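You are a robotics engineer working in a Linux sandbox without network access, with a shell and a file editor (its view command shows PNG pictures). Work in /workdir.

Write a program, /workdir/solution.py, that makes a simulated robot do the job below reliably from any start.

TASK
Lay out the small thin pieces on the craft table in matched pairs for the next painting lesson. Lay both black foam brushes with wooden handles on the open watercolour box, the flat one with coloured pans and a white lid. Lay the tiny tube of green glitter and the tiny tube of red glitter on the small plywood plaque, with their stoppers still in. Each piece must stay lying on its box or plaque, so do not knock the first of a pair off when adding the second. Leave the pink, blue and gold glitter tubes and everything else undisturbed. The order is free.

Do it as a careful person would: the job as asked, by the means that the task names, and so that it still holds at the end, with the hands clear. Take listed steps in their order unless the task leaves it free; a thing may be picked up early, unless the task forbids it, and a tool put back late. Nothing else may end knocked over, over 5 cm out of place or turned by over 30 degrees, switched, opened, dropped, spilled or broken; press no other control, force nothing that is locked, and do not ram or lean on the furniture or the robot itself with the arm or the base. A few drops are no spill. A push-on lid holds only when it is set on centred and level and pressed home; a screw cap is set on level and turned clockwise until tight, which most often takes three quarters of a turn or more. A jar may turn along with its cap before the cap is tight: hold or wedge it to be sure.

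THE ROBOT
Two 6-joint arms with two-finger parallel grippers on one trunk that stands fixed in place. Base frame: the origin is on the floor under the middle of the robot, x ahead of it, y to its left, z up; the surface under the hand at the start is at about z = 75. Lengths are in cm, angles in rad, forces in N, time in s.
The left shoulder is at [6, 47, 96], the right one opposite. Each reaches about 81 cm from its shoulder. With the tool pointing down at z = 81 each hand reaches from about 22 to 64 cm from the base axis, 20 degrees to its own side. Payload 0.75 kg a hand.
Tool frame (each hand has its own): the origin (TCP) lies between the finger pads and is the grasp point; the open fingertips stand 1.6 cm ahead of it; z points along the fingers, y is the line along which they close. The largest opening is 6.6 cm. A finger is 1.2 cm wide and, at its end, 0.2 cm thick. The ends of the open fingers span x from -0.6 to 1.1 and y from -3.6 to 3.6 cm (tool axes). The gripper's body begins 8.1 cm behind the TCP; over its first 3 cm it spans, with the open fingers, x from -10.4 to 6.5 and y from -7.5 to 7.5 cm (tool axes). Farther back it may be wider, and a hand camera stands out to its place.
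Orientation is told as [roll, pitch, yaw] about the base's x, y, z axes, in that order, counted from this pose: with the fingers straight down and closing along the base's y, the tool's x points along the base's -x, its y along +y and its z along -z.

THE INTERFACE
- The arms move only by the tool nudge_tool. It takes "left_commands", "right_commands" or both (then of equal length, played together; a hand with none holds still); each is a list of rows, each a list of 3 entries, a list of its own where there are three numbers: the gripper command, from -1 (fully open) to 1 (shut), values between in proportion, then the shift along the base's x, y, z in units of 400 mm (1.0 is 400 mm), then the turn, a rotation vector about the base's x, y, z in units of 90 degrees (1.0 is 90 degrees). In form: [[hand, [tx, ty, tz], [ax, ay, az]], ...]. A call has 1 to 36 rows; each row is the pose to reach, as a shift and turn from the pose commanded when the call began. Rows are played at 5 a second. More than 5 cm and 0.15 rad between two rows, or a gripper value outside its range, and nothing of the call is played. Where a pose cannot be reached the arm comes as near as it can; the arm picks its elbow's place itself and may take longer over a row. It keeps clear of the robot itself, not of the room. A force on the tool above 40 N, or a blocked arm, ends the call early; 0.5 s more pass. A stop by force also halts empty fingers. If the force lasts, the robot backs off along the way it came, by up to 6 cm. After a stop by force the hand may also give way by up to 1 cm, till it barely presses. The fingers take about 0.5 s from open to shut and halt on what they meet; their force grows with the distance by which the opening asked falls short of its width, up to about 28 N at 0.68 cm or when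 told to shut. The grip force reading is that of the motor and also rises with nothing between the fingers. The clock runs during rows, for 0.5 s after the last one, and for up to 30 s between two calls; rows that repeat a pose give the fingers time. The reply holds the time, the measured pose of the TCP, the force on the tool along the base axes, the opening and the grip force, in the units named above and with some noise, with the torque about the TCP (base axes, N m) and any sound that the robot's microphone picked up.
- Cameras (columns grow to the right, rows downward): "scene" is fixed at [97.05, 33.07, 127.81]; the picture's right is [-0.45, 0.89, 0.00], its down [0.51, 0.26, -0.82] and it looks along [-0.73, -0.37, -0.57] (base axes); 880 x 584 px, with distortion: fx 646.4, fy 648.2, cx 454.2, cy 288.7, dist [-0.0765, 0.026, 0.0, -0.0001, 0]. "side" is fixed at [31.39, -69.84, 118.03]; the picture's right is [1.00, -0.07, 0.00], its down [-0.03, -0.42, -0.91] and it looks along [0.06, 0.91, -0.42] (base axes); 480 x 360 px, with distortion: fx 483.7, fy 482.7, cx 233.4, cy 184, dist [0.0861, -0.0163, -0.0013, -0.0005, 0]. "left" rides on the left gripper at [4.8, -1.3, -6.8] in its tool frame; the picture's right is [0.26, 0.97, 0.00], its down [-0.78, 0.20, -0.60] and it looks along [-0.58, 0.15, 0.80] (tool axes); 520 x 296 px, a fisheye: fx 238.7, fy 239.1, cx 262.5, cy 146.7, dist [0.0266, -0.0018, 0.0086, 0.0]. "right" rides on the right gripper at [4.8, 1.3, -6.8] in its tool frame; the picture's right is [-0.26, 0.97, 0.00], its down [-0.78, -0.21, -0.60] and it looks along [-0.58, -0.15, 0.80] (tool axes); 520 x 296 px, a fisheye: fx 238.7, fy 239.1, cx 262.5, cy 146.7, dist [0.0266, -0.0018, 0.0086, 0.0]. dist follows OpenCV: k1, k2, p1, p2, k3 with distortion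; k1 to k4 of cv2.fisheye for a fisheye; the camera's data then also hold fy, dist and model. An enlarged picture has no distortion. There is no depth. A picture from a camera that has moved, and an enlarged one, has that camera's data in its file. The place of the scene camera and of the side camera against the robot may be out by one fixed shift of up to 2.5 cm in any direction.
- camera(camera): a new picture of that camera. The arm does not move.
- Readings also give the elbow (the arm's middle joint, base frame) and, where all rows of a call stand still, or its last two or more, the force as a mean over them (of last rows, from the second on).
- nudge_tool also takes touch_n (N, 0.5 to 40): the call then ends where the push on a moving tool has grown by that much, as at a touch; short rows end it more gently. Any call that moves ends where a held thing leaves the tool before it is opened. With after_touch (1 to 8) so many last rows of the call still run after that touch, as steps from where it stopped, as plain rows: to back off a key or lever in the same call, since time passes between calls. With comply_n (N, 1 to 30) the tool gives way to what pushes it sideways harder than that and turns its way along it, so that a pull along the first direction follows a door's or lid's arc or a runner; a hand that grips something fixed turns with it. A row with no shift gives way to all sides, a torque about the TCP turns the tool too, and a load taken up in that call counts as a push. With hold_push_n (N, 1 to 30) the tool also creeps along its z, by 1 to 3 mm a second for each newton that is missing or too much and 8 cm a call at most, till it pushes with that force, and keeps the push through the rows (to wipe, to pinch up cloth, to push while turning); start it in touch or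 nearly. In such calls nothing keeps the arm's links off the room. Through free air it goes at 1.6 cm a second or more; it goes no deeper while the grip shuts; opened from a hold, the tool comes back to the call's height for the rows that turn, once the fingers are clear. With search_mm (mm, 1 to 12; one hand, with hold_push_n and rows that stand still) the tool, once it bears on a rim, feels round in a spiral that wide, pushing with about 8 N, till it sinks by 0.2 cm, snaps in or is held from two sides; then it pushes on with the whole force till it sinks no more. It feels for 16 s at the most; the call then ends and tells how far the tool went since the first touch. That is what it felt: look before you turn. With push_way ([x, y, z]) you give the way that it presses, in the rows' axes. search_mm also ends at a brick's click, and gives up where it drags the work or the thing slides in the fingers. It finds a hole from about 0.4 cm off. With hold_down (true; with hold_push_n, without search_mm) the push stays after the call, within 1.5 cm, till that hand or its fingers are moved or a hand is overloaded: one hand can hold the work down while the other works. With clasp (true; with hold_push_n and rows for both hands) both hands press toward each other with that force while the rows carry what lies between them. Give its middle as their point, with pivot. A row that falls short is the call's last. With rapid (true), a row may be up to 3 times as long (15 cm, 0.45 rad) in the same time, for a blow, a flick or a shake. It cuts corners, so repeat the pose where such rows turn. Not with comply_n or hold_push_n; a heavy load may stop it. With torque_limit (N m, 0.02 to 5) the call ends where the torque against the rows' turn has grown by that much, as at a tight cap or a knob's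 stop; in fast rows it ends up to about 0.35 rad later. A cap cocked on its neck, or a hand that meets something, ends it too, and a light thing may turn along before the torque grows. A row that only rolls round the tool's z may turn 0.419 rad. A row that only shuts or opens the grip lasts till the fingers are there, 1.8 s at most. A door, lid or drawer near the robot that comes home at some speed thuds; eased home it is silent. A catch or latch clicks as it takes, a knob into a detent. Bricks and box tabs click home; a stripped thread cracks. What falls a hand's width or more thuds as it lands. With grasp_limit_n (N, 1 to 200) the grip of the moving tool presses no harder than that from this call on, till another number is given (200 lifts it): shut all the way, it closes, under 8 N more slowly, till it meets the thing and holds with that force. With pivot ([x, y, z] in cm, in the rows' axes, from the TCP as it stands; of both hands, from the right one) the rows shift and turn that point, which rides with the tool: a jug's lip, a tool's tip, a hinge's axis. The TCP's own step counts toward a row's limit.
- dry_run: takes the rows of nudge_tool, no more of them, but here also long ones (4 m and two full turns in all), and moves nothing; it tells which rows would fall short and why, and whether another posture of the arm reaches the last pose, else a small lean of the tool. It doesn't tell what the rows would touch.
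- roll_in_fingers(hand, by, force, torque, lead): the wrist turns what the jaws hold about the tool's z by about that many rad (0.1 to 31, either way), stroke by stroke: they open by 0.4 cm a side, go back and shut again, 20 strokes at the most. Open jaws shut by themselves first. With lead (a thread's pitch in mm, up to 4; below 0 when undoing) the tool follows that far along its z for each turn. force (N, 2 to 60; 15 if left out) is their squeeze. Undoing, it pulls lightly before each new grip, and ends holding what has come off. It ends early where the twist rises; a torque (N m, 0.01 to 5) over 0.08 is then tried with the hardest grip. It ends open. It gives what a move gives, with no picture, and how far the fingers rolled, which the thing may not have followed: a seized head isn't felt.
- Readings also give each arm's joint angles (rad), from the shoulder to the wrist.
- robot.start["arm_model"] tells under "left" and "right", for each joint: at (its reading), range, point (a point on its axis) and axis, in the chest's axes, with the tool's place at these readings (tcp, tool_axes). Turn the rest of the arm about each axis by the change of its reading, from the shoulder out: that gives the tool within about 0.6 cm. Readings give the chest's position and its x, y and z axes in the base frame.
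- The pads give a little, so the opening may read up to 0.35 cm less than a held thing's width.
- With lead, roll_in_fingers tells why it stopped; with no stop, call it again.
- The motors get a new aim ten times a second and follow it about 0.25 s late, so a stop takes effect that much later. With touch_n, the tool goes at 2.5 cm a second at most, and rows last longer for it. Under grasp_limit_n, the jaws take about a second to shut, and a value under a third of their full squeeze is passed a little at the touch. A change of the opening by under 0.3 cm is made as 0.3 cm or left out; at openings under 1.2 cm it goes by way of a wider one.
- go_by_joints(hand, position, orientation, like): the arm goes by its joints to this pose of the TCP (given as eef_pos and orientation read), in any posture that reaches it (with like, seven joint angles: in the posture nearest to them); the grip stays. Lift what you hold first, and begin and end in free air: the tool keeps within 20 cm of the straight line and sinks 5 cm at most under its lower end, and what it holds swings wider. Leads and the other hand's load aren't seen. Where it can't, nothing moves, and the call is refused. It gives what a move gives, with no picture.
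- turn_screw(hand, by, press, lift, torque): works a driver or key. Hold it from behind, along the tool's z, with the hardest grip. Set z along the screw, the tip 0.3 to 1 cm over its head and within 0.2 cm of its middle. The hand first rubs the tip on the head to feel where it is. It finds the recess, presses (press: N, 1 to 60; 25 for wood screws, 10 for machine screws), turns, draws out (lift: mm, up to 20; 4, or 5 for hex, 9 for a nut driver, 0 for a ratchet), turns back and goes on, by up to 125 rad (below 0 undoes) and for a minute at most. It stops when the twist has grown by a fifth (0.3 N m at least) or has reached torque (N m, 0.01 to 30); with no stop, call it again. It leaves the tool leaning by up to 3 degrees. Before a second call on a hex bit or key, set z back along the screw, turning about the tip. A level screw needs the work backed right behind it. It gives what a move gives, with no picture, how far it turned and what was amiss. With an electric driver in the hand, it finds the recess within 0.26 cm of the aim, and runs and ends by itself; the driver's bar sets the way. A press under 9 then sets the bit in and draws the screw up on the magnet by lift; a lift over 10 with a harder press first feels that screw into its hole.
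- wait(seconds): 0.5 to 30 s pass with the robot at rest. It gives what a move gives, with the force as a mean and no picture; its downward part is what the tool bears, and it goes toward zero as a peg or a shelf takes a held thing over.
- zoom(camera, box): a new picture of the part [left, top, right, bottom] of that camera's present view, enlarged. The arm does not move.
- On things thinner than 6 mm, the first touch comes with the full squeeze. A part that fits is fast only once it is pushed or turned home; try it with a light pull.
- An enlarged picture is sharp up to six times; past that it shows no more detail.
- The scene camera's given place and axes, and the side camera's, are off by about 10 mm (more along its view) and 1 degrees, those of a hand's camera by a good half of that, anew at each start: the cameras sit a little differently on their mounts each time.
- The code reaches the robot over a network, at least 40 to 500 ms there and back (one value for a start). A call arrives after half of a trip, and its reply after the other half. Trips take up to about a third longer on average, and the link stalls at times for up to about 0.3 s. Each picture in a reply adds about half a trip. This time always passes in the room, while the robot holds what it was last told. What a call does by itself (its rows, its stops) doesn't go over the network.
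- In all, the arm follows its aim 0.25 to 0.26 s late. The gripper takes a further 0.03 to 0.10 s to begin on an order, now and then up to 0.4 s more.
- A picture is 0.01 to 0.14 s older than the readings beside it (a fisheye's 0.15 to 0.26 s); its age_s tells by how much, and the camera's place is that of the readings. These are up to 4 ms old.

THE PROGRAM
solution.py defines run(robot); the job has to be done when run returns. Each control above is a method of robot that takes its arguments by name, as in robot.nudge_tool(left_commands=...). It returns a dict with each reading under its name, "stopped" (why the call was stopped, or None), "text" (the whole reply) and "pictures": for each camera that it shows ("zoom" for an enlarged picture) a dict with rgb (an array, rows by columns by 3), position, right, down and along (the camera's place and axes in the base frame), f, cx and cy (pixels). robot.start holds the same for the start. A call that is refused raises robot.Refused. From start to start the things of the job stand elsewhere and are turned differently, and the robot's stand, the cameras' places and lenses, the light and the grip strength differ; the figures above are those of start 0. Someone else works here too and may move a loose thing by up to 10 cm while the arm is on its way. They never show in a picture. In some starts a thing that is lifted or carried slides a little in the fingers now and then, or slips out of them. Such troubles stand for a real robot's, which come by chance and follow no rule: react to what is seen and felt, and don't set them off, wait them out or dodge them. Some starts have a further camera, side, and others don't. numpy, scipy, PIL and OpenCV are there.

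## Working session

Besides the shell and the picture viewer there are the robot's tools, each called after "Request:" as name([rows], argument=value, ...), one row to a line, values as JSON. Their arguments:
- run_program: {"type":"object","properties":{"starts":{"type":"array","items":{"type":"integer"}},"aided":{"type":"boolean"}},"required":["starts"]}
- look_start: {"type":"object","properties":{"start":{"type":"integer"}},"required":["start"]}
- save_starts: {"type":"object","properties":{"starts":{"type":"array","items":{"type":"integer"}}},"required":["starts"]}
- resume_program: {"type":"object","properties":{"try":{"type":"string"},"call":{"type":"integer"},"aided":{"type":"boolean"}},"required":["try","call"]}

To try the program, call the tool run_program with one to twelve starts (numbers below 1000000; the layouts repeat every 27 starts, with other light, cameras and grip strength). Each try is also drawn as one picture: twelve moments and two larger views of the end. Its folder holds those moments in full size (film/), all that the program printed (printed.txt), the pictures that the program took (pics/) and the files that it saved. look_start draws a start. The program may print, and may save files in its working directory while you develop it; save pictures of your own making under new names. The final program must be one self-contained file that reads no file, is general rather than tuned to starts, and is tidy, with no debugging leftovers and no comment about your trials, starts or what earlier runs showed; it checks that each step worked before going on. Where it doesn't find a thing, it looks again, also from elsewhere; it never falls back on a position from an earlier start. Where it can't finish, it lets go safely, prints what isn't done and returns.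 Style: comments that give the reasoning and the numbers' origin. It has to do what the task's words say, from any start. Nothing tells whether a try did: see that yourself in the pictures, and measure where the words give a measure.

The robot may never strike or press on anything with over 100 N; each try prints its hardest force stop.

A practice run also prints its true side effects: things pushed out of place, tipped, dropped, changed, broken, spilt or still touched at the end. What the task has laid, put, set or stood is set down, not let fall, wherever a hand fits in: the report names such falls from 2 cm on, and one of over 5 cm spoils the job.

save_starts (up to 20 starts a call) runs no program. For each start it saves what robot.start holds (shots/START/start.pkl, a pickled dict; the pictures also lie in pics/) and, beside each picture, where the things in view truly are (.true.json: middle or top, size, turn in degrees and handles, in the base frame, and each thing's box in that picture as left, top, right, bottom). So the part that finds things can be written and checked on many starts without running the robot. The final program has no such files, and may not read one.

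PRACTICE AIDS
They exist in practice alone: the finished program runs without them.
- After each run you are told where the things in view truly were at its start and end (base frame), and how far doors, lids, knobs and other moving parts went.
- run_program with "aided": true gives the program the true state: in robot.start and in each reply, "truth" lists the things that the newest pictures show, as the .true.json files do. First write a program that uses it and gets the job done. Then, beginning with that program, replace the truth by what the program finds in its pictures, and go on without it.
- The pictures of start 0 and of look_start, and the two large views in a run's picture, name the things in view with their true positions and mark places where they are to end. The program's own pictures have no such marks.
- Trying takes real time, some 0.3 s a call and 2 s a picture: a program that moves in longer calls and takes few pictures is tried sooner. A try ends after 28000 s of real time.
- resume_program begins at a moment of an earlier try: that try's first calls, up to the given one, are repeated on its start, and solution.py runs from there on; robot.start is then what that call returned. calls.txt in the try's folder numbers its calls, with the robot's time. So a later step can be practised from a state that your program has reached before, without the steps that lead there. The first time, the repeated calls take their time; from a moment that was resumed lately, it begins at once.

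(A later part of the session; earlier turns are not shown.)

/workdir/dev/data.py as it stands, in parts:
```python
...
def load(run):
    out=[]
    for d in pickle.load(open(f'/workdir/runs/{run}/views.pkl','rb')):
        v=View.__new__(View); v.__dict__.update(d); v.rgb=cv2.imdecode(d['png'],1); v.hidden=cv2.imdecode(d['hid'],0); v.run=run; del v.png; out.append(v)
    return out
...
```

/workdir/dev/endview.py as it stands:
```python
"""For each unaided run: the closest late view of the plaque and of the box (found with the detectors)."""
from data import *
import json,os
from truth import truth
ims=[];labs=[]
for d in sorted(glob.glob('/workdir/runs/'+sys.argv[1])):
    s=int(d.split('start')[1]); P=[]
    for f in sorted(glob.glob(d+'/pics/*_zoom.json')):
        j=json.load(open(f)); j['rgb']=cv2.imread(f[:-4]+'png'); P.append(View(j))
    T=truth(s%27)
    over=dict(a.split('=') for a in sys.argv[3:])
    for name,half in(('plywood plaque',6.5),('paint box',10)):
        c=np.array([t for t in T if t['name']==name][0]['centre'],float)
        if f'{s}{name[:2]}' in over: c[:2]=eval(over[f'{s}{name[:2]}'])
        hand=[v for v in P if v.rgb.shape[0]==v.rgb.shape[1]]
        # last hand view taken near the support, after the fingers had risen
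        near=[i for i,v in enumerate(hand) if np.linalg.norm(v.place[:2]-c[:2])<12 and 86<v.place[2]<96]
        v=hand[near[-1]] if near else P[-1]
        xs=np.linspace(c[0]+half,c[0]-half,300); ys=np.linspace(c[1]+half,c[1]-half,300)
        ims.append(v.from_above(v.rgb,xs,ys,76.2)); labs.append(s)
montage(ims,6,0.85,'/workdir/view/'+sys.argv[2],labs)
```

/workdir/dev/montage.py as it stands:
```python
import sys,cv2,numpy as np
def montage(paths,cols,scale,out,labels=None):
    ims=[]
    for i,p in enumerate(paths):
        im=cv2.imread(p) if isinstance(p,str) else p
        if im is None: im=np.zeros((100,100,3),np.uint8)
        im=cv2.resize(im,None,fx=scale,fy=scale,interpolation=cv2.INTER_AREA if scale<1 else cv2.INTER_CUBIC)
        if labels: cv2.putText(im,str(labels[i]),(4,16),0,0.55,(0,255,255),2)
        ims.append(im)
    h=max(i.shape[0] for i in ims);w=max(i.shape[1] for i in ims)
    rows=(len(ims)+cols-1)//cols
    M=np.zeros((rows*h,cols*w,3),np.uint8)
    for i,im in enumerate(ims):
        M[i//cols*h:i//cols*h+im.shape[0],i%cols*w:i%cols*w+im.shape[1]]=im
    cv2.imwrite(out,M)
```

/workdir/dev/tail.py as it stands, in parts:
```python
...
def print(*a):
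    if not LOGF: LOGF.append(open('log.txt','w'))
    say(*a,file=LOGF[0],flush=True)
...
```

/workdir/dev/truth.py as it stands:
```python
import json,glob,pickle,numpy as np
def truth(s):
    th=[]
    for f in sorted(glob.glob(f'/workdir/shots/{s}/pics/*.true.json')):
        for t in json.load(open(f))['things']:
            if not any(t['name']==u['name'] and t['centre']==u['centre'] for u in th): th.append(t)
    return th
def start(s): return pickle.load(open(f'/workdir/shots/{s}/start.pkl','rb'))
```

```bash
cd /workdir/dev && cat > seq.py <<'E'
from data import *
import json,os
d=sys.argv[1]; lo,hi=int(sys.argv[2]),int(sys.argv[3])
ims=[];labs=[]
for f in sorted(glob.glob(d+'/pics/*_zoom.json')):
    n=int(os.path.basename(f)[:3])
    if lo<=n<=hi:
        j=json.load(open(f)); im=cv2.imread(f[:-4]+'png')
        print(n, np.round(j['position'],1), im.shape)
        ims.append(cv2.resize(im,(400,400))); labs.append(n)
montage(ims,5,0.75,'/workdir/view/'+sys.argv[4],labs)
E
mv seq.py picseq.py; python picseq.py ../runs/026_start1033 144 197 s1033.png
```

```text
144 [45.1  4.8 92.4] (520, 520, 3)
148 [ 78.6  -8.6 143.8] (580, 880, 3)
151 [20.8 -0.3 89.6] (520, 520, 3)
154 [22.2  1.1 84.5] (520, 520, 3)
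156 [22.9  1.8 82.5] (520, 520, 3)
158 [23.4  2.4 81. ] (520, 520, 3)
166 [31.  -1.4 90.7] (520, 520, 3)
168 [ 78.6  -8.6 143.8] (580, 880, 3)
170 [ 29.5  30.3 100.3] (520, 520, 3)
173 [26.8  6.4 99.9] (520, 520, 3)
175 [42.7 10.5 99.9] (520, 520, 3)
178 [ 29.4 -31.1 101.2] (520, 520, 3)
180 [ 26.9  -7.2 100.9] (520, 520, 3)
183 [ 42.9 -11.3 100.8] (520, 520, 3)
189 [33.   1.8 92.8] (520, 520, 3)
191 [34.6  3.1 88.4] (520, 520, 3)
193 [35.   3.5 86.2] (520, 520, 3)
195 [35.7  4.2 85. ] (520, 520, 3)
197 [35.6  4.  84.8] (520, 520, 3)
```

View /workdir/view/s1033.png

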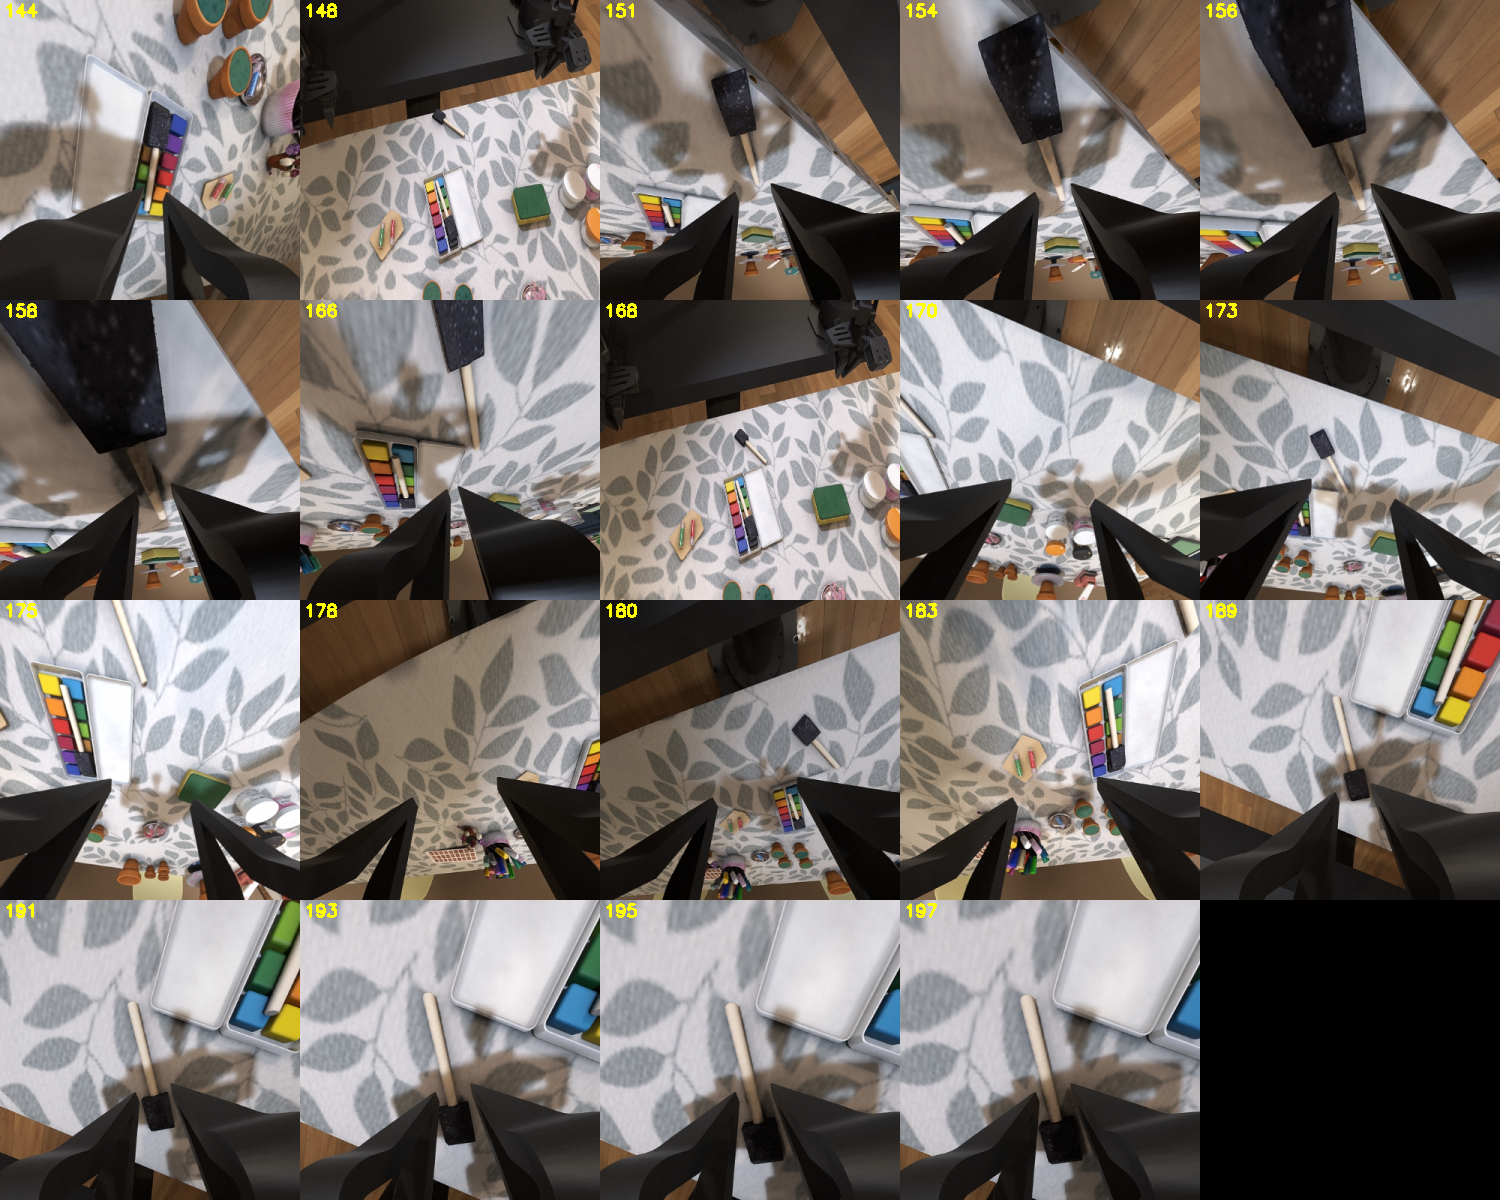

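```bash
cd /workdir && for d in runs/02[3-6]_start*; do printf "%s " ${d##*start}; awk '{printf ($4=="zoom")?"z":"n"}' $d/calls.txt | cut -c26- ; echo; done | grep -v '^$'
cat > solution.py <<'E'
def run(robot):
    print(robot.start.get('stopped'))
    print(robot.start['text'][:900])
E
```

```text
1007 znnzznznznznnnnznznnznznznznnzznznznnnnznnznnznznznznnnzznznznnnnznnznnznznznznnzznznznnnnznz
1008 znnzznznznnnnznnznnznznznznznnnzznnzznnzznznznnnnznznnznznznznnzznznznznnnnznznnznznznznnzznznznznnnnznz
1009 znnzznznznznznnnnznnznnznznznznnzznznznnnnznznnznznznznnzznznznznznnnnznznnznznznznnzznznznnnnznz
1010 znnzznznznnnnznnznnznznznznnzznznznnnnznznnznznznznnzznznznznnnnznznnnznznznznnnzznznznnnnznz
1011 znnzznznznnnnznznnznznznznnzznznznznznnnnznnznnznznznnznznnznznznznnzznznznnnnznznnnznznznznnzznznznznznnnnznnz
1012 znnzznznznnnnznnznnznznznznnzznznznznnnnznnznnznznznznnzznznznnnnznznnznznznznnzznznznznnnnznz
1013 znnzznzznzznznznnnnznznnznznznznnzznznznnnnznnznnznznznznnzznznznnnnznznnznznznznnzznznznznznnnnznz
1014 znnzznznznnnnznznnznznznznnzznznznznnnnznznnznznnznznznznznnznznznnnznznznznnzznznznznznnnnznznnznznznznnnzznznznznznnnnznnz
1015 znnzznznznznnnnznznnznznznznnzznznznnnnznnznnznznznznnzznznznnnnznznnznznznznnnzznznznznnnnznz
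1016 znnzznznznnnnznznnznznznznnzznznznznznnnnznnznnznznznznnnzznznznnnnznznnnznznznznnnznznnnnznznnznznznznnzznznznznznnnnznz
1017 znnzznznznnnnznnznnznznznznnzznznznznnnnznznnznznznznnnzznznznnnnznznnznznznznnnzznznznnnnznz
1018 znnnzznznznnnnznznnznznznznnzznznznnnnznznnznznznznnzznznznnnnznznnznznznznnzznznznnnnznnz
1019 znnzznznznnnnznnznnznznznznnzznznznznznnnnznznnznznznznnzznznznznnnnznnznnnznznznznnzznznznznnnnznnz
1020 znnzznznznnnnznznnznznznznnzznznznnnnznnznnznznznznnzznznznznnnnznnznnznznznznnzznznznnnnznz
1021 znnzznznznnnnznznnznznznznnzznznznnnnznznnznznznznnzznznznnnnznznnznznznznnzznznznnnnznz
1022 znnnzznznznznnnnznznnznznznznnzznznznnnnznznnznznznznnzznznznznznnnnznznnznznznznnzznznznnnnznz
1023 znnzznznznnnnznznnznznznznnnzznznznznnnnznznnznznznznnnzznznznnnnznznnznznznznnnzznznznnnnznz
1024 znnzznznznznznnnnznznnznznznznnzznznznnnnznznnznznznznnzznznznznznnnnznznnznznznznznnzznznznnnnznz
1025 znnzznznznznznnnnznnznnznznznznnzznznznnnnznznnznznznznnzznznznznznnnnznznnnznznznznnnzznznznnnnznz
1026 znnzznznznnnnznnznnznznznznnzznznznnnnznznnznznznznnzznznznnnnznnznnznznznznnzznznznnnnznz
1027 znnzznznznznznnnnznznnznznznznnzznznznnnnznnznnznznnznznznznznnznznznnnznznznznnzznznznznnnnznznnznznznznnnzznznznznnnnznz
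1028 znnnzznznznnnnznznnznznznznnzznznznnnnznznnznznznznnzznznznznznnnnznznnznznznznnzznznznznznnnnznz
1029 znnnzznznznznnnnznznnznznznznnzznznznnnnznznnznznznznnzznznznznnnnznznnnznznznznnnzznznznznznnnnznz
1030 znnzznzznzznznznnnnznnznnznznznznnzznznznznnnnznnznnznznznznnzznznznnnnznnznnznznznznnzznznznnnnznz
1031 znnzznznznznznnnnznznnznznznznnzznznznznznnnnznnznnznznnznznznznznnznznznnnznznznznnzznznznnnnznznnznznznznnzznznznznznnnnznz
1032 znnnzznznznnnnznznnznznznznnzznznznznznnnnznznnznznznznnzznznznznznnnnznnznnznznznznnnzznznznnnnznz
1033 znnzznznznnnnznnznnznznznznnzznznznnnnznznnznznnznznznznznnznznznnnznznznznnzznznznznznnnnznnznnznznznznnnnnnznznznznznnznznznnnnznznznznznnzznznznznznnnnznnz
```

Request:
resume_program(try="026_start1033", call=130)

```text
start 1033: the program ran to its end; ended at 284 s after 0 calls; force stops 0; side effects: foam brush was let fall 3 cm into its place; picture: runs/027_start1033/film.png
truly, at the start (base frame, cm): foam brush middle [27.1, 5.2, 75.6], turned 45.0 degrees; paint box middle [47.9, 0.8, 75.8], turned 5.0 degrees; foam brush middle [37.2, 19.1, 75.6], turned -110.0 degrees; glitter tube middle [35.6, -10.1, 75.6], turned -170.0 degrees; plywood plaque middle [48.5, -18.2, 75.3], turned 124.0 degrees; glitter tube middle [34.7, -20.2, 75.6], turned 165.0 degrees; stopper middle [34.3, -22.4, 75.7], turned 165.0 degrees; stopper middle [36.3, -12.3, 75.7], turned -170.0 degrees; lemon yellow marker cap middle [63.0, -25.7, 83.8], turned -175.0 degrees; white marker cap middle [63.7, -23.1, 83.9], turned 165.0 degrees; sponge middle [52.5, 24.0, 76.6]; grey marker cap middle [64.3, -28.6, 84.5], turned -116.0 degrees; pale pink marker cap middle [66.1, -21.4, 84.0], turned 7.0 degrees; royal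 blue marker cap middle [66.5, -26.4, 85.8], turned 3.0 degrees; cotton boll middle [59.8, -31.3, 79.1], turned 180.0 degrees; bunny tail middle [60.4, -32.7, 79.9], turned 180.0 degrees
truly, at the end (base frame, cm): foam brush middle [33.6, 4.3, 75.6], turned 37.0 degrees; paint box middle [47.9, 0.8, 75.8], turned 5.0 degrees; foam brush middle [48.0, -1.4, 77.0], turned -169.0 degrees; glitter tube middle [49.0, -20.0, 76.2], turned 73.0 degrees; plywood plaque middle [48.5, -18.2, 75.3], turned 124.0 degrees; glitter tube middle [48.9, -16.9, 76.2], turned -106.0 degrees; white paint jar lid middle [53.0, 37.0, 79.7], turned -90.0 degrees; stopper middle [51.2, -17.3, 76.3], turned -106.0 degrees; stopper middle [46.8, -19.5, 76.3], turned 73.0 degrees; sponge middle [52.5, 24.0, 76.6]; white paint jar middle [53.0, 37.0, 77.5], turned -90.0 degrees; pink paint jar lid middle [53.0, 45.0, 79.7], turned -90.0 degrees; clay-filled pot middle [65.0, -0.8, 77.0], turned 180.0 degrees; clay-filled pot middle [62.8, -8.3, 77.0], turned 30.0 degrees; pink paint jar middle [53.0, 45.0, 77.5], turned -90.0 degrees; glue jar lid middle [61.5, 39.0, 79.7], turned -90.0 degrees
stopped in row 11 (right hand): the held thing left the tool; the commanded pose is now the measured one
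time: 283.5
left_eef_pos: [34.5, 31.68, 93.85]
left_orientation: [0.038, -0.026, -0.023]
left_contact_force: [2.2, -1.7, 2.1]
left_ft_torque: [0.24, 0.22, 0.0]
left_width: 1.71
left_grip_force: 0.0
left_joint angles: [0.522, -0.035, 0.0, 2.03, -0.051, 1.141, 0.52]
left_elbow: [10.32, 44.51, 126.21]
right_eef_pos: [38.76, 2.62, 81.06]
right_orientation: [-0.017, -0.408, 0.628]
right_contact_force: [-1.2, -0.9, -0.8]
right_ft_torque: [0.09, -0.05, 0.02]
right_width: 0.0
right_grip_force: 26.2
right_joint angles: [1.047, 0.789, 0.0, 1.25, -0.262, 0.75, 0.581]
right_elbow: [18.7, -24.9, 112.9]
right joints allow a turn about the tool's z of: [2.443, -3.665]
chest position: [0.01, 0.0, 96.0]
chest axes: [[1.0, 0.0, 0.0], [0.0, 1.0, 0.0], [0.0, 0.0, 1.0]]
stopped in row 11 (right hand): the held thing left the tool; the commanded pose is now the measured one
```

```bash
cd /workdir && cp dev/bak/final/solution.py solution.py && md5sum solution.py
```

```text
f894dba7847159cb288d6922faf4ea04  solution.py
```

```bash
cd /workdir && cat > solution.py <<'E'
def run(robot):
    s = robot.start
    print(s['right_width'], s['right_grip_force'], s['right_eef_pos'], s['right_orientation'])
    robot.zoom(camera='right', box=[190, 50, 330, 190])
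    robot.zoom(camera='right', box=[60, 0, 460, 148])
E
```

```text
(no output)
```

Request:
resume_program(try="026_start1033", call=129)

```text
start 1033: the program ran to its end; ended at 281 s after 2 calls; force stops 0; side effects: foam brush is still touched; picture: runs/028_start1033/film.png
truly, at the start (base frame, cm): foam brush middle [27.1, 5.2, 75.6], turned 45.0 degrees; paint box middle [47.9, 0.8, 75.8], turned 5.0 degrees; foam brush middle [37.2, 19.1, 75.6], turned -110.0 degrees; glitter tube middle [35.6, -10.1, 75.6], turned -170.0 degrees; plywood plaque middle [48.5, -18.2, 75.3], turned 124.0 degrees; glitter tube middle [34.7, -20.2, 75.6], turned 165.0 degrees; stopper middle [34.3, -22.4, 75.7], turned 165.0 degrees; stopper middle [36.3, -12.3, 75.7], turned -170.0 degrees; lemon yellow marker cap middle [63.0, -25.7, 83.8], turned -175.0 degrees; white marker cap middle [63.7, -23.1, 83.9], turned 165.0 degrees; sponge middle [52.5, 24.0, 76.6]; grey marker cap middle [64.3, -28.6, 84.5], turned -116.0 degrees; pale pink marker cap middle [66.1, -21.4, 84.0], turned 7.0 degrees; royal blue marker cap middle [66.5, -26.4, 85.8], turned 3.0 degrees; cotton boll middle [59.8, -31.3, 79.1], turned 180.0 degrees; bunny tail middle [60.4, -32.7, 79.9], turned 180.0 degrees
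truly, at the end (base frame, cm): foam brush middle [27.1, 5.2, 75.6], turned 45.0 degrees; paint box middle [47.9, 0.8, 75.8], turned 5.0 degrees; foam brush middle [48.0, -1.4, 77.0], turned -169.0 degrees; glitter tube middle [49.0, -20.0, 76.2], turned 73.0 degrees; plywood plaque middle [48.5, -18.2, 75.3], turned 124.0 degrees; glitter tube middle [48.9, -16.9, 76.2], turned -106.0 degrees; white paint jar lid middle [53.0, 37.0, 79.7], turned -90.0 degrees; white paint jar middle [53.0, 37.0, 77.5], turned -90.0 degrees; sponge middle [52.5, 24.0, 76.6]; pink paint jar lid middle [53.0, 45.0, 79.7], turned -90.0 degrees; pink paint jar middle [53.0, 45.0, 77.5], turned -90.0 degrees; glue jar lid middle [61.5, 39.0, 79.7], turned -90.0 degrees; stopper middle [46.8, -19.5, 76.3], turned 73.0 degrees; stopper middle [51.2, -17.3, 76.3], turned -106.0 degrees; glue jar middle [61.5, 39.0, 77.5], turned -90.0 degrees; resin jar lid middle [61.5, 48.0, 79.7], turned -90.0 degrees
0.79 19.2 [29.33, 6.65, 76.75] [-0.054, -0.396, 0.85]
```

```bash
cd /workdir && cp dev/bak/final/solution.py solution.py && md5sum solution.py; ls runs/028_start1033/pics | tail; cd dev; python picseq.py ../runs/028_start1033 0 999 s1033b.png
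```

```text
f894dba7847159cb288d6922faf4ea04  solution.py
161_zoom.json
161_zoom.png
162_zoom.json
162_zoom.png
161 [23.5  2.5 81.1] (520, 520, 3)
162 [23.5  2.5 81.1] (520, 520, 3)
```

View /workdir/view/s1033b.png

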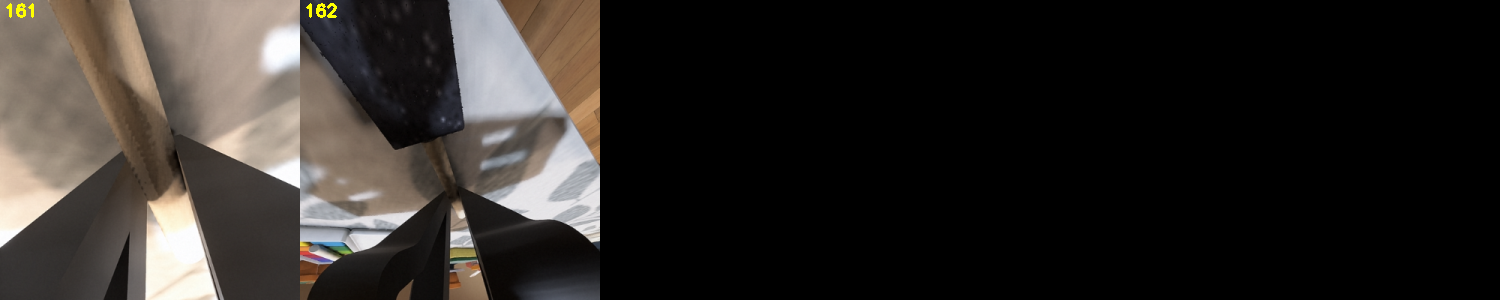

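Request:
run_program(starts=[2033,3041,4057,5062,6078,7085])

```text
start 2033: the program ran to its end; ended at 246 s after 125 calls; force stops 0; side effects: none; picture: runs/029_start2033/film.png
truly, at the start (base frame, cm): foam brush middle [29.6, -6.6, 75.6], turned -102.0 degrees; paint box middle [47.0, 2.6, 75.8], turned 177.0 degrees; foam brush middle [30.9, 12.5, 75.6], turned 49.0 degrees; glitter tube middle [35.6, -10.1, 75.6], turned -170.0 degrees; plywood plaque middle [51.2, -13.7, 75.3], turned -64.0 degrees; glitter tube middle [34.7, -20.1, 75.6], turned 165.0 degrees; sponge middle [52.5, 24.0, 76.6]; stopper middle [34.3, -22.4, 75.7], turned 165.0 degrees; stopper middle [36.3, -12.3, 75.7], turned -170.0 degrees; white paint jar lid middle [53.0, 37.0, 79.7], turned -90.0 degrees; lemon yellow marker cap middle [63.0, -25.7, 83.8], turned -175.0 degrees; white paint jar middle [53.0, 37.0, 77.5], turned -90.0 degrees; white marker cap middle [63.7, -23.1, 83.9], turned 165.0 degrees; grey marker cap middle [64.3, -28.6, 84.5], turned -116.0 degrees; stopper middle [67.2, 15.5, 76.0], turned -57.0 degrees; clay-filled pot middle [65.0, -0.8, 77.0], turned 180.0 degrees
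truly, at the end (base frame, cm): foam brush middle [47.3, 7.8, 77.1], turned -3.0 degrees; paint box middle [47.1, 2.5, 75.8], turned 177.0 degrees; foam brush middle [47.4, 3.8, 77.1], turned 177.0 degrees; glitter tube middle [51.2, -15.1, 76.2], turned 96.0 degrees; plywood plaque middle [51.2, -13.7, 75.3], turned -64.0 degrees; glitter tube middle [49.7, -12.1, 76.2], turned 107.0 degrees; white paint jar lid middle [53.0, 37.0, 79.7], turned -90.0 degrees; white paint jar middle [53.0, 37.0, 77.5], turned -90.0 degrees; sponge middle [52.5, 24.0, 76.6]; pink paint jar lid middle [53.0, 45.0, 79.7], turned -90.0 degrees; small cotton boll middle [58.7, -34.1, 78.8], turned 180.0 degrees; statice sprig middle [59.1, -35.1, 79.3], turned 180.0 degrees; stopper middle [49.0, -15.5, 76.3], turned 96.0 degrees; bunny tail middle [60.4, -32.7, 79.9], turned -180.0 degrees; cotton boll middle [59.8, -31.2, 79.1], turned -180.0 degrees; pink paint jar middle [53.0, 45.0, 77.5], turned -90.0 degrees
Both brushes lie on the watercolour box and both tubes on the plaque.

start 3041: the program ran to its end; ended at 282 s after 139 calls; force stops 0; side effects: none; picture: runs/029_start3041/film.png
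truly, at the start (base frame, cm): foam brush middle [36.4, -1.4, 75.6], turned 138.0 degrees; paint box middle [54.2, -4.5, 75.8], turned -8.0 degrees; foam brush middle [40.1, 16.0, 75.6], turned 10.0 degrees; glitter tube middle [40.6, -15.1, 75.6], turned -170.0 degrees; plywood plaque middle [55.7, -23.4, 75.3], turned -55.0 degrees; glitter tube middle [39.7, -25.2, 75.6], turned 165.0 degrees; stopper middle [39.3, -27.4, 75.7], turned 165.0 degrees; stopper middle [41.2, -17.3, 75.7], turned -170.0 degrees; lemon yellow marker cap middle [68.0, -30.7, 83.8], turned -175.0 degrees; small cotton boll middle [63.7, -39.1, 78.8], turned 180.0 degrees; statice sprig middle [64.1, -40.1, 79.3], turned 180.0 degrees; bunny tail middle [65.4, -37.7, 79.9], turned 180.0 degrees; cotton boll middle [64.8, -36.3, 79.1], turned 180.0 degrees; grey marker cap middle [69.3, -33.6, 84.5], turned -116.0 degrees; white marker cap middle [68.7, -28.1, 83.9], turned 165.0 degrees; seed head middle [65.6, -40.4, 79.4], turned 180.0 degrees
truly, at the end (base frame, cm): foam brush middle [53.8, -6.2, 77.1], turned -10.0 degrees; paint box middle [54.1, -4.7, 75.8], turned -8.0 degrees; foam brush middle [52.7, -9.3, 77.0], turned 169.0 degrees; glitter tube middle [55.5, -24.6, 76.2], turned 75.0 degrees; plywood plaque middle [55.7, -23.4, 75.3], turned -55.0 degrees; glitter tube middle [54.6, -21.3, 76.2], turned -105.0 degrees; stopper middle [53.2, -24.2, 76.3], turned 75.0 degrees; white paint jar lid middle [58.0, 32.0, 79.7], turned -90.0 degrees; pink paint jar lid middle [58.0, 40.0, 79.7], turned -90.0 degrees; white paint jar middle [58.0, 32.0, 77.5], turned -90.0 degrees; pink paint jar middle [58.0, 40.0, 77.5], turned -90.0 degrees; stopper middle [56.8, -21.7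, 76.3], turned -105.0 degrees; sponge middle [57.5, 19.0, 76.6]; small cotton boll middle [63.7, -39.1, 78.8], turned 180.0 degrees; statice sprig middle [64.1, -40.1, 79.3], turned 180.0 degrees; cotton boll middle [64.8, -36.3, 79.1], turned 180.0 degrees
Both brushes lie on the watercolour box and both tubes on the plaque.

start 4057: the program ran to its end; ended at 325 s after 159 calls; force stops 0; side effects: none; picture: runs/029_start4057/film.png
truly, at the start (base frame, cm): foam brush middle [27.1, 5.2, 75.6], turned 45.0 degrees; paint box middle [47.9, 0.8, 75.8], turned 5.0 degrees; foam brush middle [37.2, 19.1, 75.6], turned -110.0 degrees; glitter tube middle [35.6, -10.1, 75.6], turned -170.0 degrees; plywood plaque middle [48.5, -18.2, 75.3], turned 124.0 degrees; glitter tube middle [34.7, -20.2, 75.6], turned 165.0 degrees; stopper middle [34.3, -22.4, 75.7], turned 165.0 degrees; stopper middle [36.3, -12.3, 75.7], turned -170.0 degrees; lemon yellow marker cap middle [63.0, -25.7, 83.8], turned -175.0 degrees; white marker cap middle [63.7, -23.1, 83.9], turned 165.0 degrees; cotton boll middle [59.8, -31.3, 79.1], turned 180.0 degrees; grey marker cap middle [64.3, -28.6, 84.5], turned -116.0 degrees; pale pink marker cap middle [66.1, -21.4, 84.0], turned 7.0 degrees; small cotton boll middle [58.7, -34.1, 78.8], turned 180.0 degrees; bunny tail middle [60.4, -32.7, 79.9], turned 180.0 degrees; royal blue marker cap middle [66.5, -26.4, 85.8], turned 3.0 degrees
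truly, at the end (base frame, cm): foam brush middle [46.8, -4.0, 77.0], turned 5.0 degrees; paint box middle [47.9, 0.9, 75.8], turned 5.0 degrees; foam brush middle [47.8, -0.6, 77.0], turned -177.0 degrees; glitter tube middle [49.3, -20.0, 76.2], turned 75.0 degrees; plywood plaque middle [48.5, -18.2, 75.3], turned 124.0 degrees; glitter tube middle [48.6, -16.7, 76.2], turned -108.0 degrees; white paint jar lid middle [53.0, 37.0, 79.7], turned -90.0 degrees; stopper middle [47.1, -19.5, 76.3], turned 75.0 degrees; sponge middle [52.5, 24.0, 76.6]; stopper middle [50.9, -17.2, 76.3], turned -108.0 degrees; small cotton boll middle [58.7, -34.1, 78.8], turned 180.0 degrees; statice sprig middle [59.1, -35.1, 79.3], turned 180.0 degrees; bunny tail middle [60.4, -32.7, 79.9], turned 180.0 degrees; cotton boll middle [59.8, -31.3, 79.1], turned 180.0 degrees; seed head middle [60.6, -35.4, 79.4], turned 180.0 degrees; straw flower middle [62.0, -34.6, 79.9], turned 180.0 degrees
Both brushes lie on the watercolour box and both tubes on the plaque.

start 5062: the program ran to its end; ended at 212 s after 123 calls; force stops 0; side effects: none; picture: runs/029_start5062/film.png
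truly, at the start (base frame, cm): foam brush middle [28.2, 4.3, 75.6], turned 151.0 degrees; paint box middle [49.0, 6.0, 75.8], turned -90.0 degrees; foam brush middle [26.4, 18.5, 75.6], turned -119.0 degrees; glitter tube middle [35.6, -10.1, 75.6], turned -170.0 degrees; plywood plaque middle [49.7, -10.0, 75.3], turned -79.0 degrees; glitter tube middle [34.7, -20.2, 75.6], turned 165.0 degrees; stopper middle [36.3, -12.3, 75.7], turned -170.0 degrees; stopper middle [34.3, -22.4, 75.7], turned 165.0 degrees; sponge middle [52.5, 24.0, 76.6]; white marker cap middle [63.7, -23.1, 83.9], turned 165.0 degrees; lemon yellow marker cap middle [63.0, -25.7, 83.8], turned -175.0 degrees; white paint jar lid middle [53.0, 37.0, 79.7], turned -90.0 degrees; pale pink marker cap middle [66.1, -21.4, 84.0], turned 7.0 degrees; grey marker cap middle [64.3, -28.6, 84.5], turned -116.0 degrees; cotton boll middle [59.8, -31.3, 79.1], turned 180.0 degrees; white paint jar middle [53.0, 37.0, 77.5], turned -90.0 degrees
truly, at the end (base frame, cm): foam brush middle [47.4, 6.1, 77.1], turned 90.0 degrees; paint box middle [49.0, 6.0, 75.8], turned -90.0 degrees; foam brush middle [44.3, 5.9, 77.0], turned -92.0 degrees; glitter tube middle [49.8, -11.3, 76.2], turned -100.0 degrees; plywood plaque middle [49.7, -10.0, 75.3], turned -79.0 degrees; glitter tube middle [49.3, -8.0, 76.2], turned -99.0 degrees; white paint jar lid middle [53.0, 37.0, 79.7], turned -90.0 degrees; white paint jar middle [53.0, 37.0, 77.5], turned -90.0 degrees; sponge middle [52.5, 24.0, 76.6]; pink paint jar lid middle [53.0, 45.0, 79.7], turned -90.0 degrees; pink paint jar middle [53.0, 45.0, 77.5], turned -90.0 degrees; small cotton boll middle [58.7, -34.1, 78.8], turned 180.0 degrees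; statice sprig middle [59.1, -35.1, 79.3], turned 180.0 degrees; bunny tail middle [60.4, -32.7, 79.9], turned 180.0 degrees; seed head middle [60.6, -35.4, 79.4], turned 180.0 degrees; glue jar lid middle [61.5, 39.0, 79.7], turned -90.0 degrees
Both brushes lie on the watercolour box and both tubes on the plaque.

start 6078: the program ran to its end; ended at 264 s after 120 calls; force stops 0; side effects: none; picture: runs/029_start6078/film.png
truly, at the start (base frame, cm): foam brush middle [28.4, 8.1, 75.6], turned 163.0 degrees; paint box middle [45.9, 5.4, 75.8], turned 88.0 degrees; foam brush middle [36.2, 29.4, 75.6], turned 17.0 degrees; glitter tube middle [35.6, -10.1, 75.6], turned -170.0 degrees; plywood plaque middle [54.0, -22.8, 75.3], turned 28.0 degrees; glitter tube middle [34.7, -20.2, 75.6], turned 165.0 degrees; sponge middle [52.5, 24.0, 76.6]; stopper middle [36.3, -12.3, 75.7], turned -170.0 degrees; stopper middle [34.3, -22.4, 75.7], turned 165.0 degrees; clay-filled pot middle [65.0, -0.8, 77.0], turned 180.0 degrees; white paint jar lid middle [53.0, 37.0, 79.7], turned -90.0 degrees; stopper middle [67.2, 15.5, 76.0], turned -57.0 degrees; clay-filled pot middle [62.8, -8.3, 77.0], turned 30.0 degrees; white paint jar middle [53.0, 37.0, 77.5], turned -90.0 degrees; glitter tube middle [69.4, 16.3, 75.8], turned -57.0 degrees; sequin sachet middle [67.8, 18.7, 76.0], turned 177.0 degrees
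truly, at the end (base frame, cm): foam brush middle [47.8, 5.2, 77.0], turned 89.0 degrees; paint box middle [45.9, 5.4, 75.8], turned 89.0 degrees; foam brush middle [51.2, 6.3, 77.1], turned -91.0 degrees; glitter tube middle [52.4, -24.1, 76.2], turned 36.0 degrees; plywood plaque middle [54.0, -22.8, 75.3], turned 28.0 degrees; glitter tube middle [54.8, -22.5, 76.2], turned -140.0 degrees; white paint jar lid middle [53.0, 37.0, 79.7], turned -90.0 degrees; white paint jar middle [53.0, 37.0, 77.5], turned -90.0 degrees; pink paint jar lid middle [53.0, 45.0, 79.7], turned -90.0 degrees; stopper middle [50.8, -22.4, 76.3], turned 36.0 degrees; sponge middle [52.5, 24.0, 76.6]; pink paint jar middle [53.0, 45.0, 77.5], turned -90.0 degrees; small cotton boll middle [58.7, -34.1, 78.8], turned 180.0 degrees; statice sprig middle [59.1, -35.1, 79.3], turned 180.0 degrees; bunny tail middle [60.4, -32.7, 79.9], turned 180.0 degrees; cotton boll middle [59.8, -31.3, 79.1], turned 180.0 degrees
Both brushes lie on the watercolour box and both tubes on the plaque.

start 7085: the program ran to its end; ended at 274 s after 154 calls; force stops 0; side effects: none; picture: runs/029_start7085/film.png
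truly, at the start (base frame, cm): foam brush middle [34.1, 4.1, 75.6], turned 171.0 degrees; paint box middle [55.4, 2.2, 75.8], turned -24.0 degrees; foam brush middle [33.3, 13.9, 75.6], turned 160.0 degrees; glitter tube middle [40.6, -15.1, 75.6], turned -170.0 degrees; plywood plaque middle [60.2, -24.7, 75.3], turned -102.0 degrees; glitter tube middle [39.7, -25.1, 75.6], turned 165.0 degrees; stopper middle [41.3, -17.3, 75.7], turned -170.0 degrees; stopper middle [39.3, -27.4, 75.7], turned 165.0 degrees; sponge middle [57.5, 19.0, 76.6]; white marker cap middle [68.7, -28.1, 83.9], turned 165.0 degrees; lemon yellow marker cap middle [68.0, -30.7, 83.8], turned -175.0 degrees; pale pink marker cap middle [71.1, -26.4, 84.0], turned 7.0 degrees; grey marker cap middle [69.3, -33.6, 84.5], turned -116.0 degrees; cotton boll middle [64.8, -36.2, 79.1], turned -180.0 degrees; royal blue marker cap middle [71.5, -31.4, 85.8], turned 3.0 degrees; white paint jar lid middle [58.0, 32.0, 79.7], turned -90.0 degrees
truly, at the end (base frame, cm): foam brush middle [53.1, 1.2, 77.0], turned 156.0 degrees; paint box middle [55.4, 2.2, 75.8], turned -24.0 degrees; foam brush middle [52.0, -1.9, 77.1], turned -22.0 degrees; glitter tube middle [59.7, -26.0, 76.2], turned 71.0 degrees; plywood plaque middle [60.2, -24.7, 75.3], turned -102.0 degrees; glitter tube middle [60.1, -22.7, 76.2], turned -103.0 degrees; white paint jar lid middle [58.0, 32.0, 79.7], turned -90.0 degrees; pink paint jar lid middle [58.0, 40.0, 79.7], turned -90.0 degrees; white paint jar middle [58.0, 32.0, 77.5], turned -90.0 degrees; stopper middle [57.5, -25.5, 76.3], turned 71.0 degrees; pink paint jar middle [58.0, 40.0, 77.5], turned -90.0 degrees; sponge middle [57.5, 19.0, 76.6]; small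 cotton boll middle [63.7, -39.1, 78.8], turned 180.0 degrees; statice sprig middle [64.1, -40.1, 79.3], turned 180.0 degrees; cotton boll middle [64.8, -36.2, 79.1], turned -180.0 degrees; stopper middle [62.3, -23.2, 76.3], turned -103.0 degrees
Both brushes lie on the watercolour box and both tubes on the plaque.
```

```bash
cd /workdir && for d in runs/029_start*; do printf "%s " ${d##*start}; awk '{printf ($4=="zoom")?"z":"n"}' $d/calls.txt | cut -c26- ; echo; done | grep -v '^$'; cd dev && python endview.py '029*' e029.png; md5sum ../solution.py
```

```text
2033 znnzznznznznznnnnznznnznznznznnzznznznnnnznnznnznznznznnnzznznznznnnnznnznnznznznznnzznznznznnnnnznz
3041 znnzznznznnnnznznnznznznznnzznznznnnnznnznnznznznznnnzznznznnnnznznnznznznznnnznznnnnznznnznznznznznnzznznznnnnznz
4057 znnzznznznnnnznnznznznznnznznznnnznznznznnnzznznznnnnznnznznznznnznznznnnznznznznnzznznznnnnznnznznznznnznznznnnznznznznnzznznznnnnznz
5062 znnzznznznnnnznnznnznznznznnzznznznnnnznnznnznznznznnzznznznznznnnnznznnznznznznnzznznznznznnnnznz
6078 znnnzznznznnnnznznnznznznznnzznznznnnnznznnznznznznnzznznznnnnznznnnznznznznnnzznznznznznnnnznz
7085 znnzznznznznnnnznnznnznznznznnzznznznnnnznznnznznznznznznnzznznznnnnznznznznznnznznznnnnznznznznznznnnzznznznnnnznznznznznnznznzn
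f894dba7847159cb288d6922faf4ea04  ../solution.py
```

View /workdir/view/e029.png

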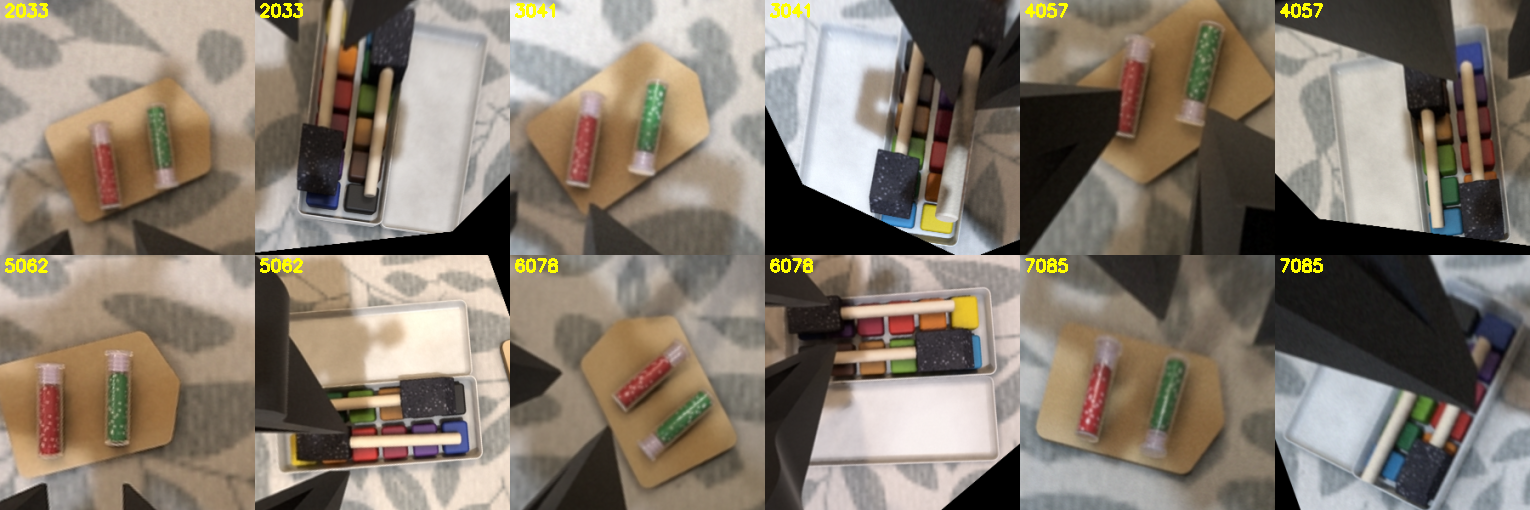

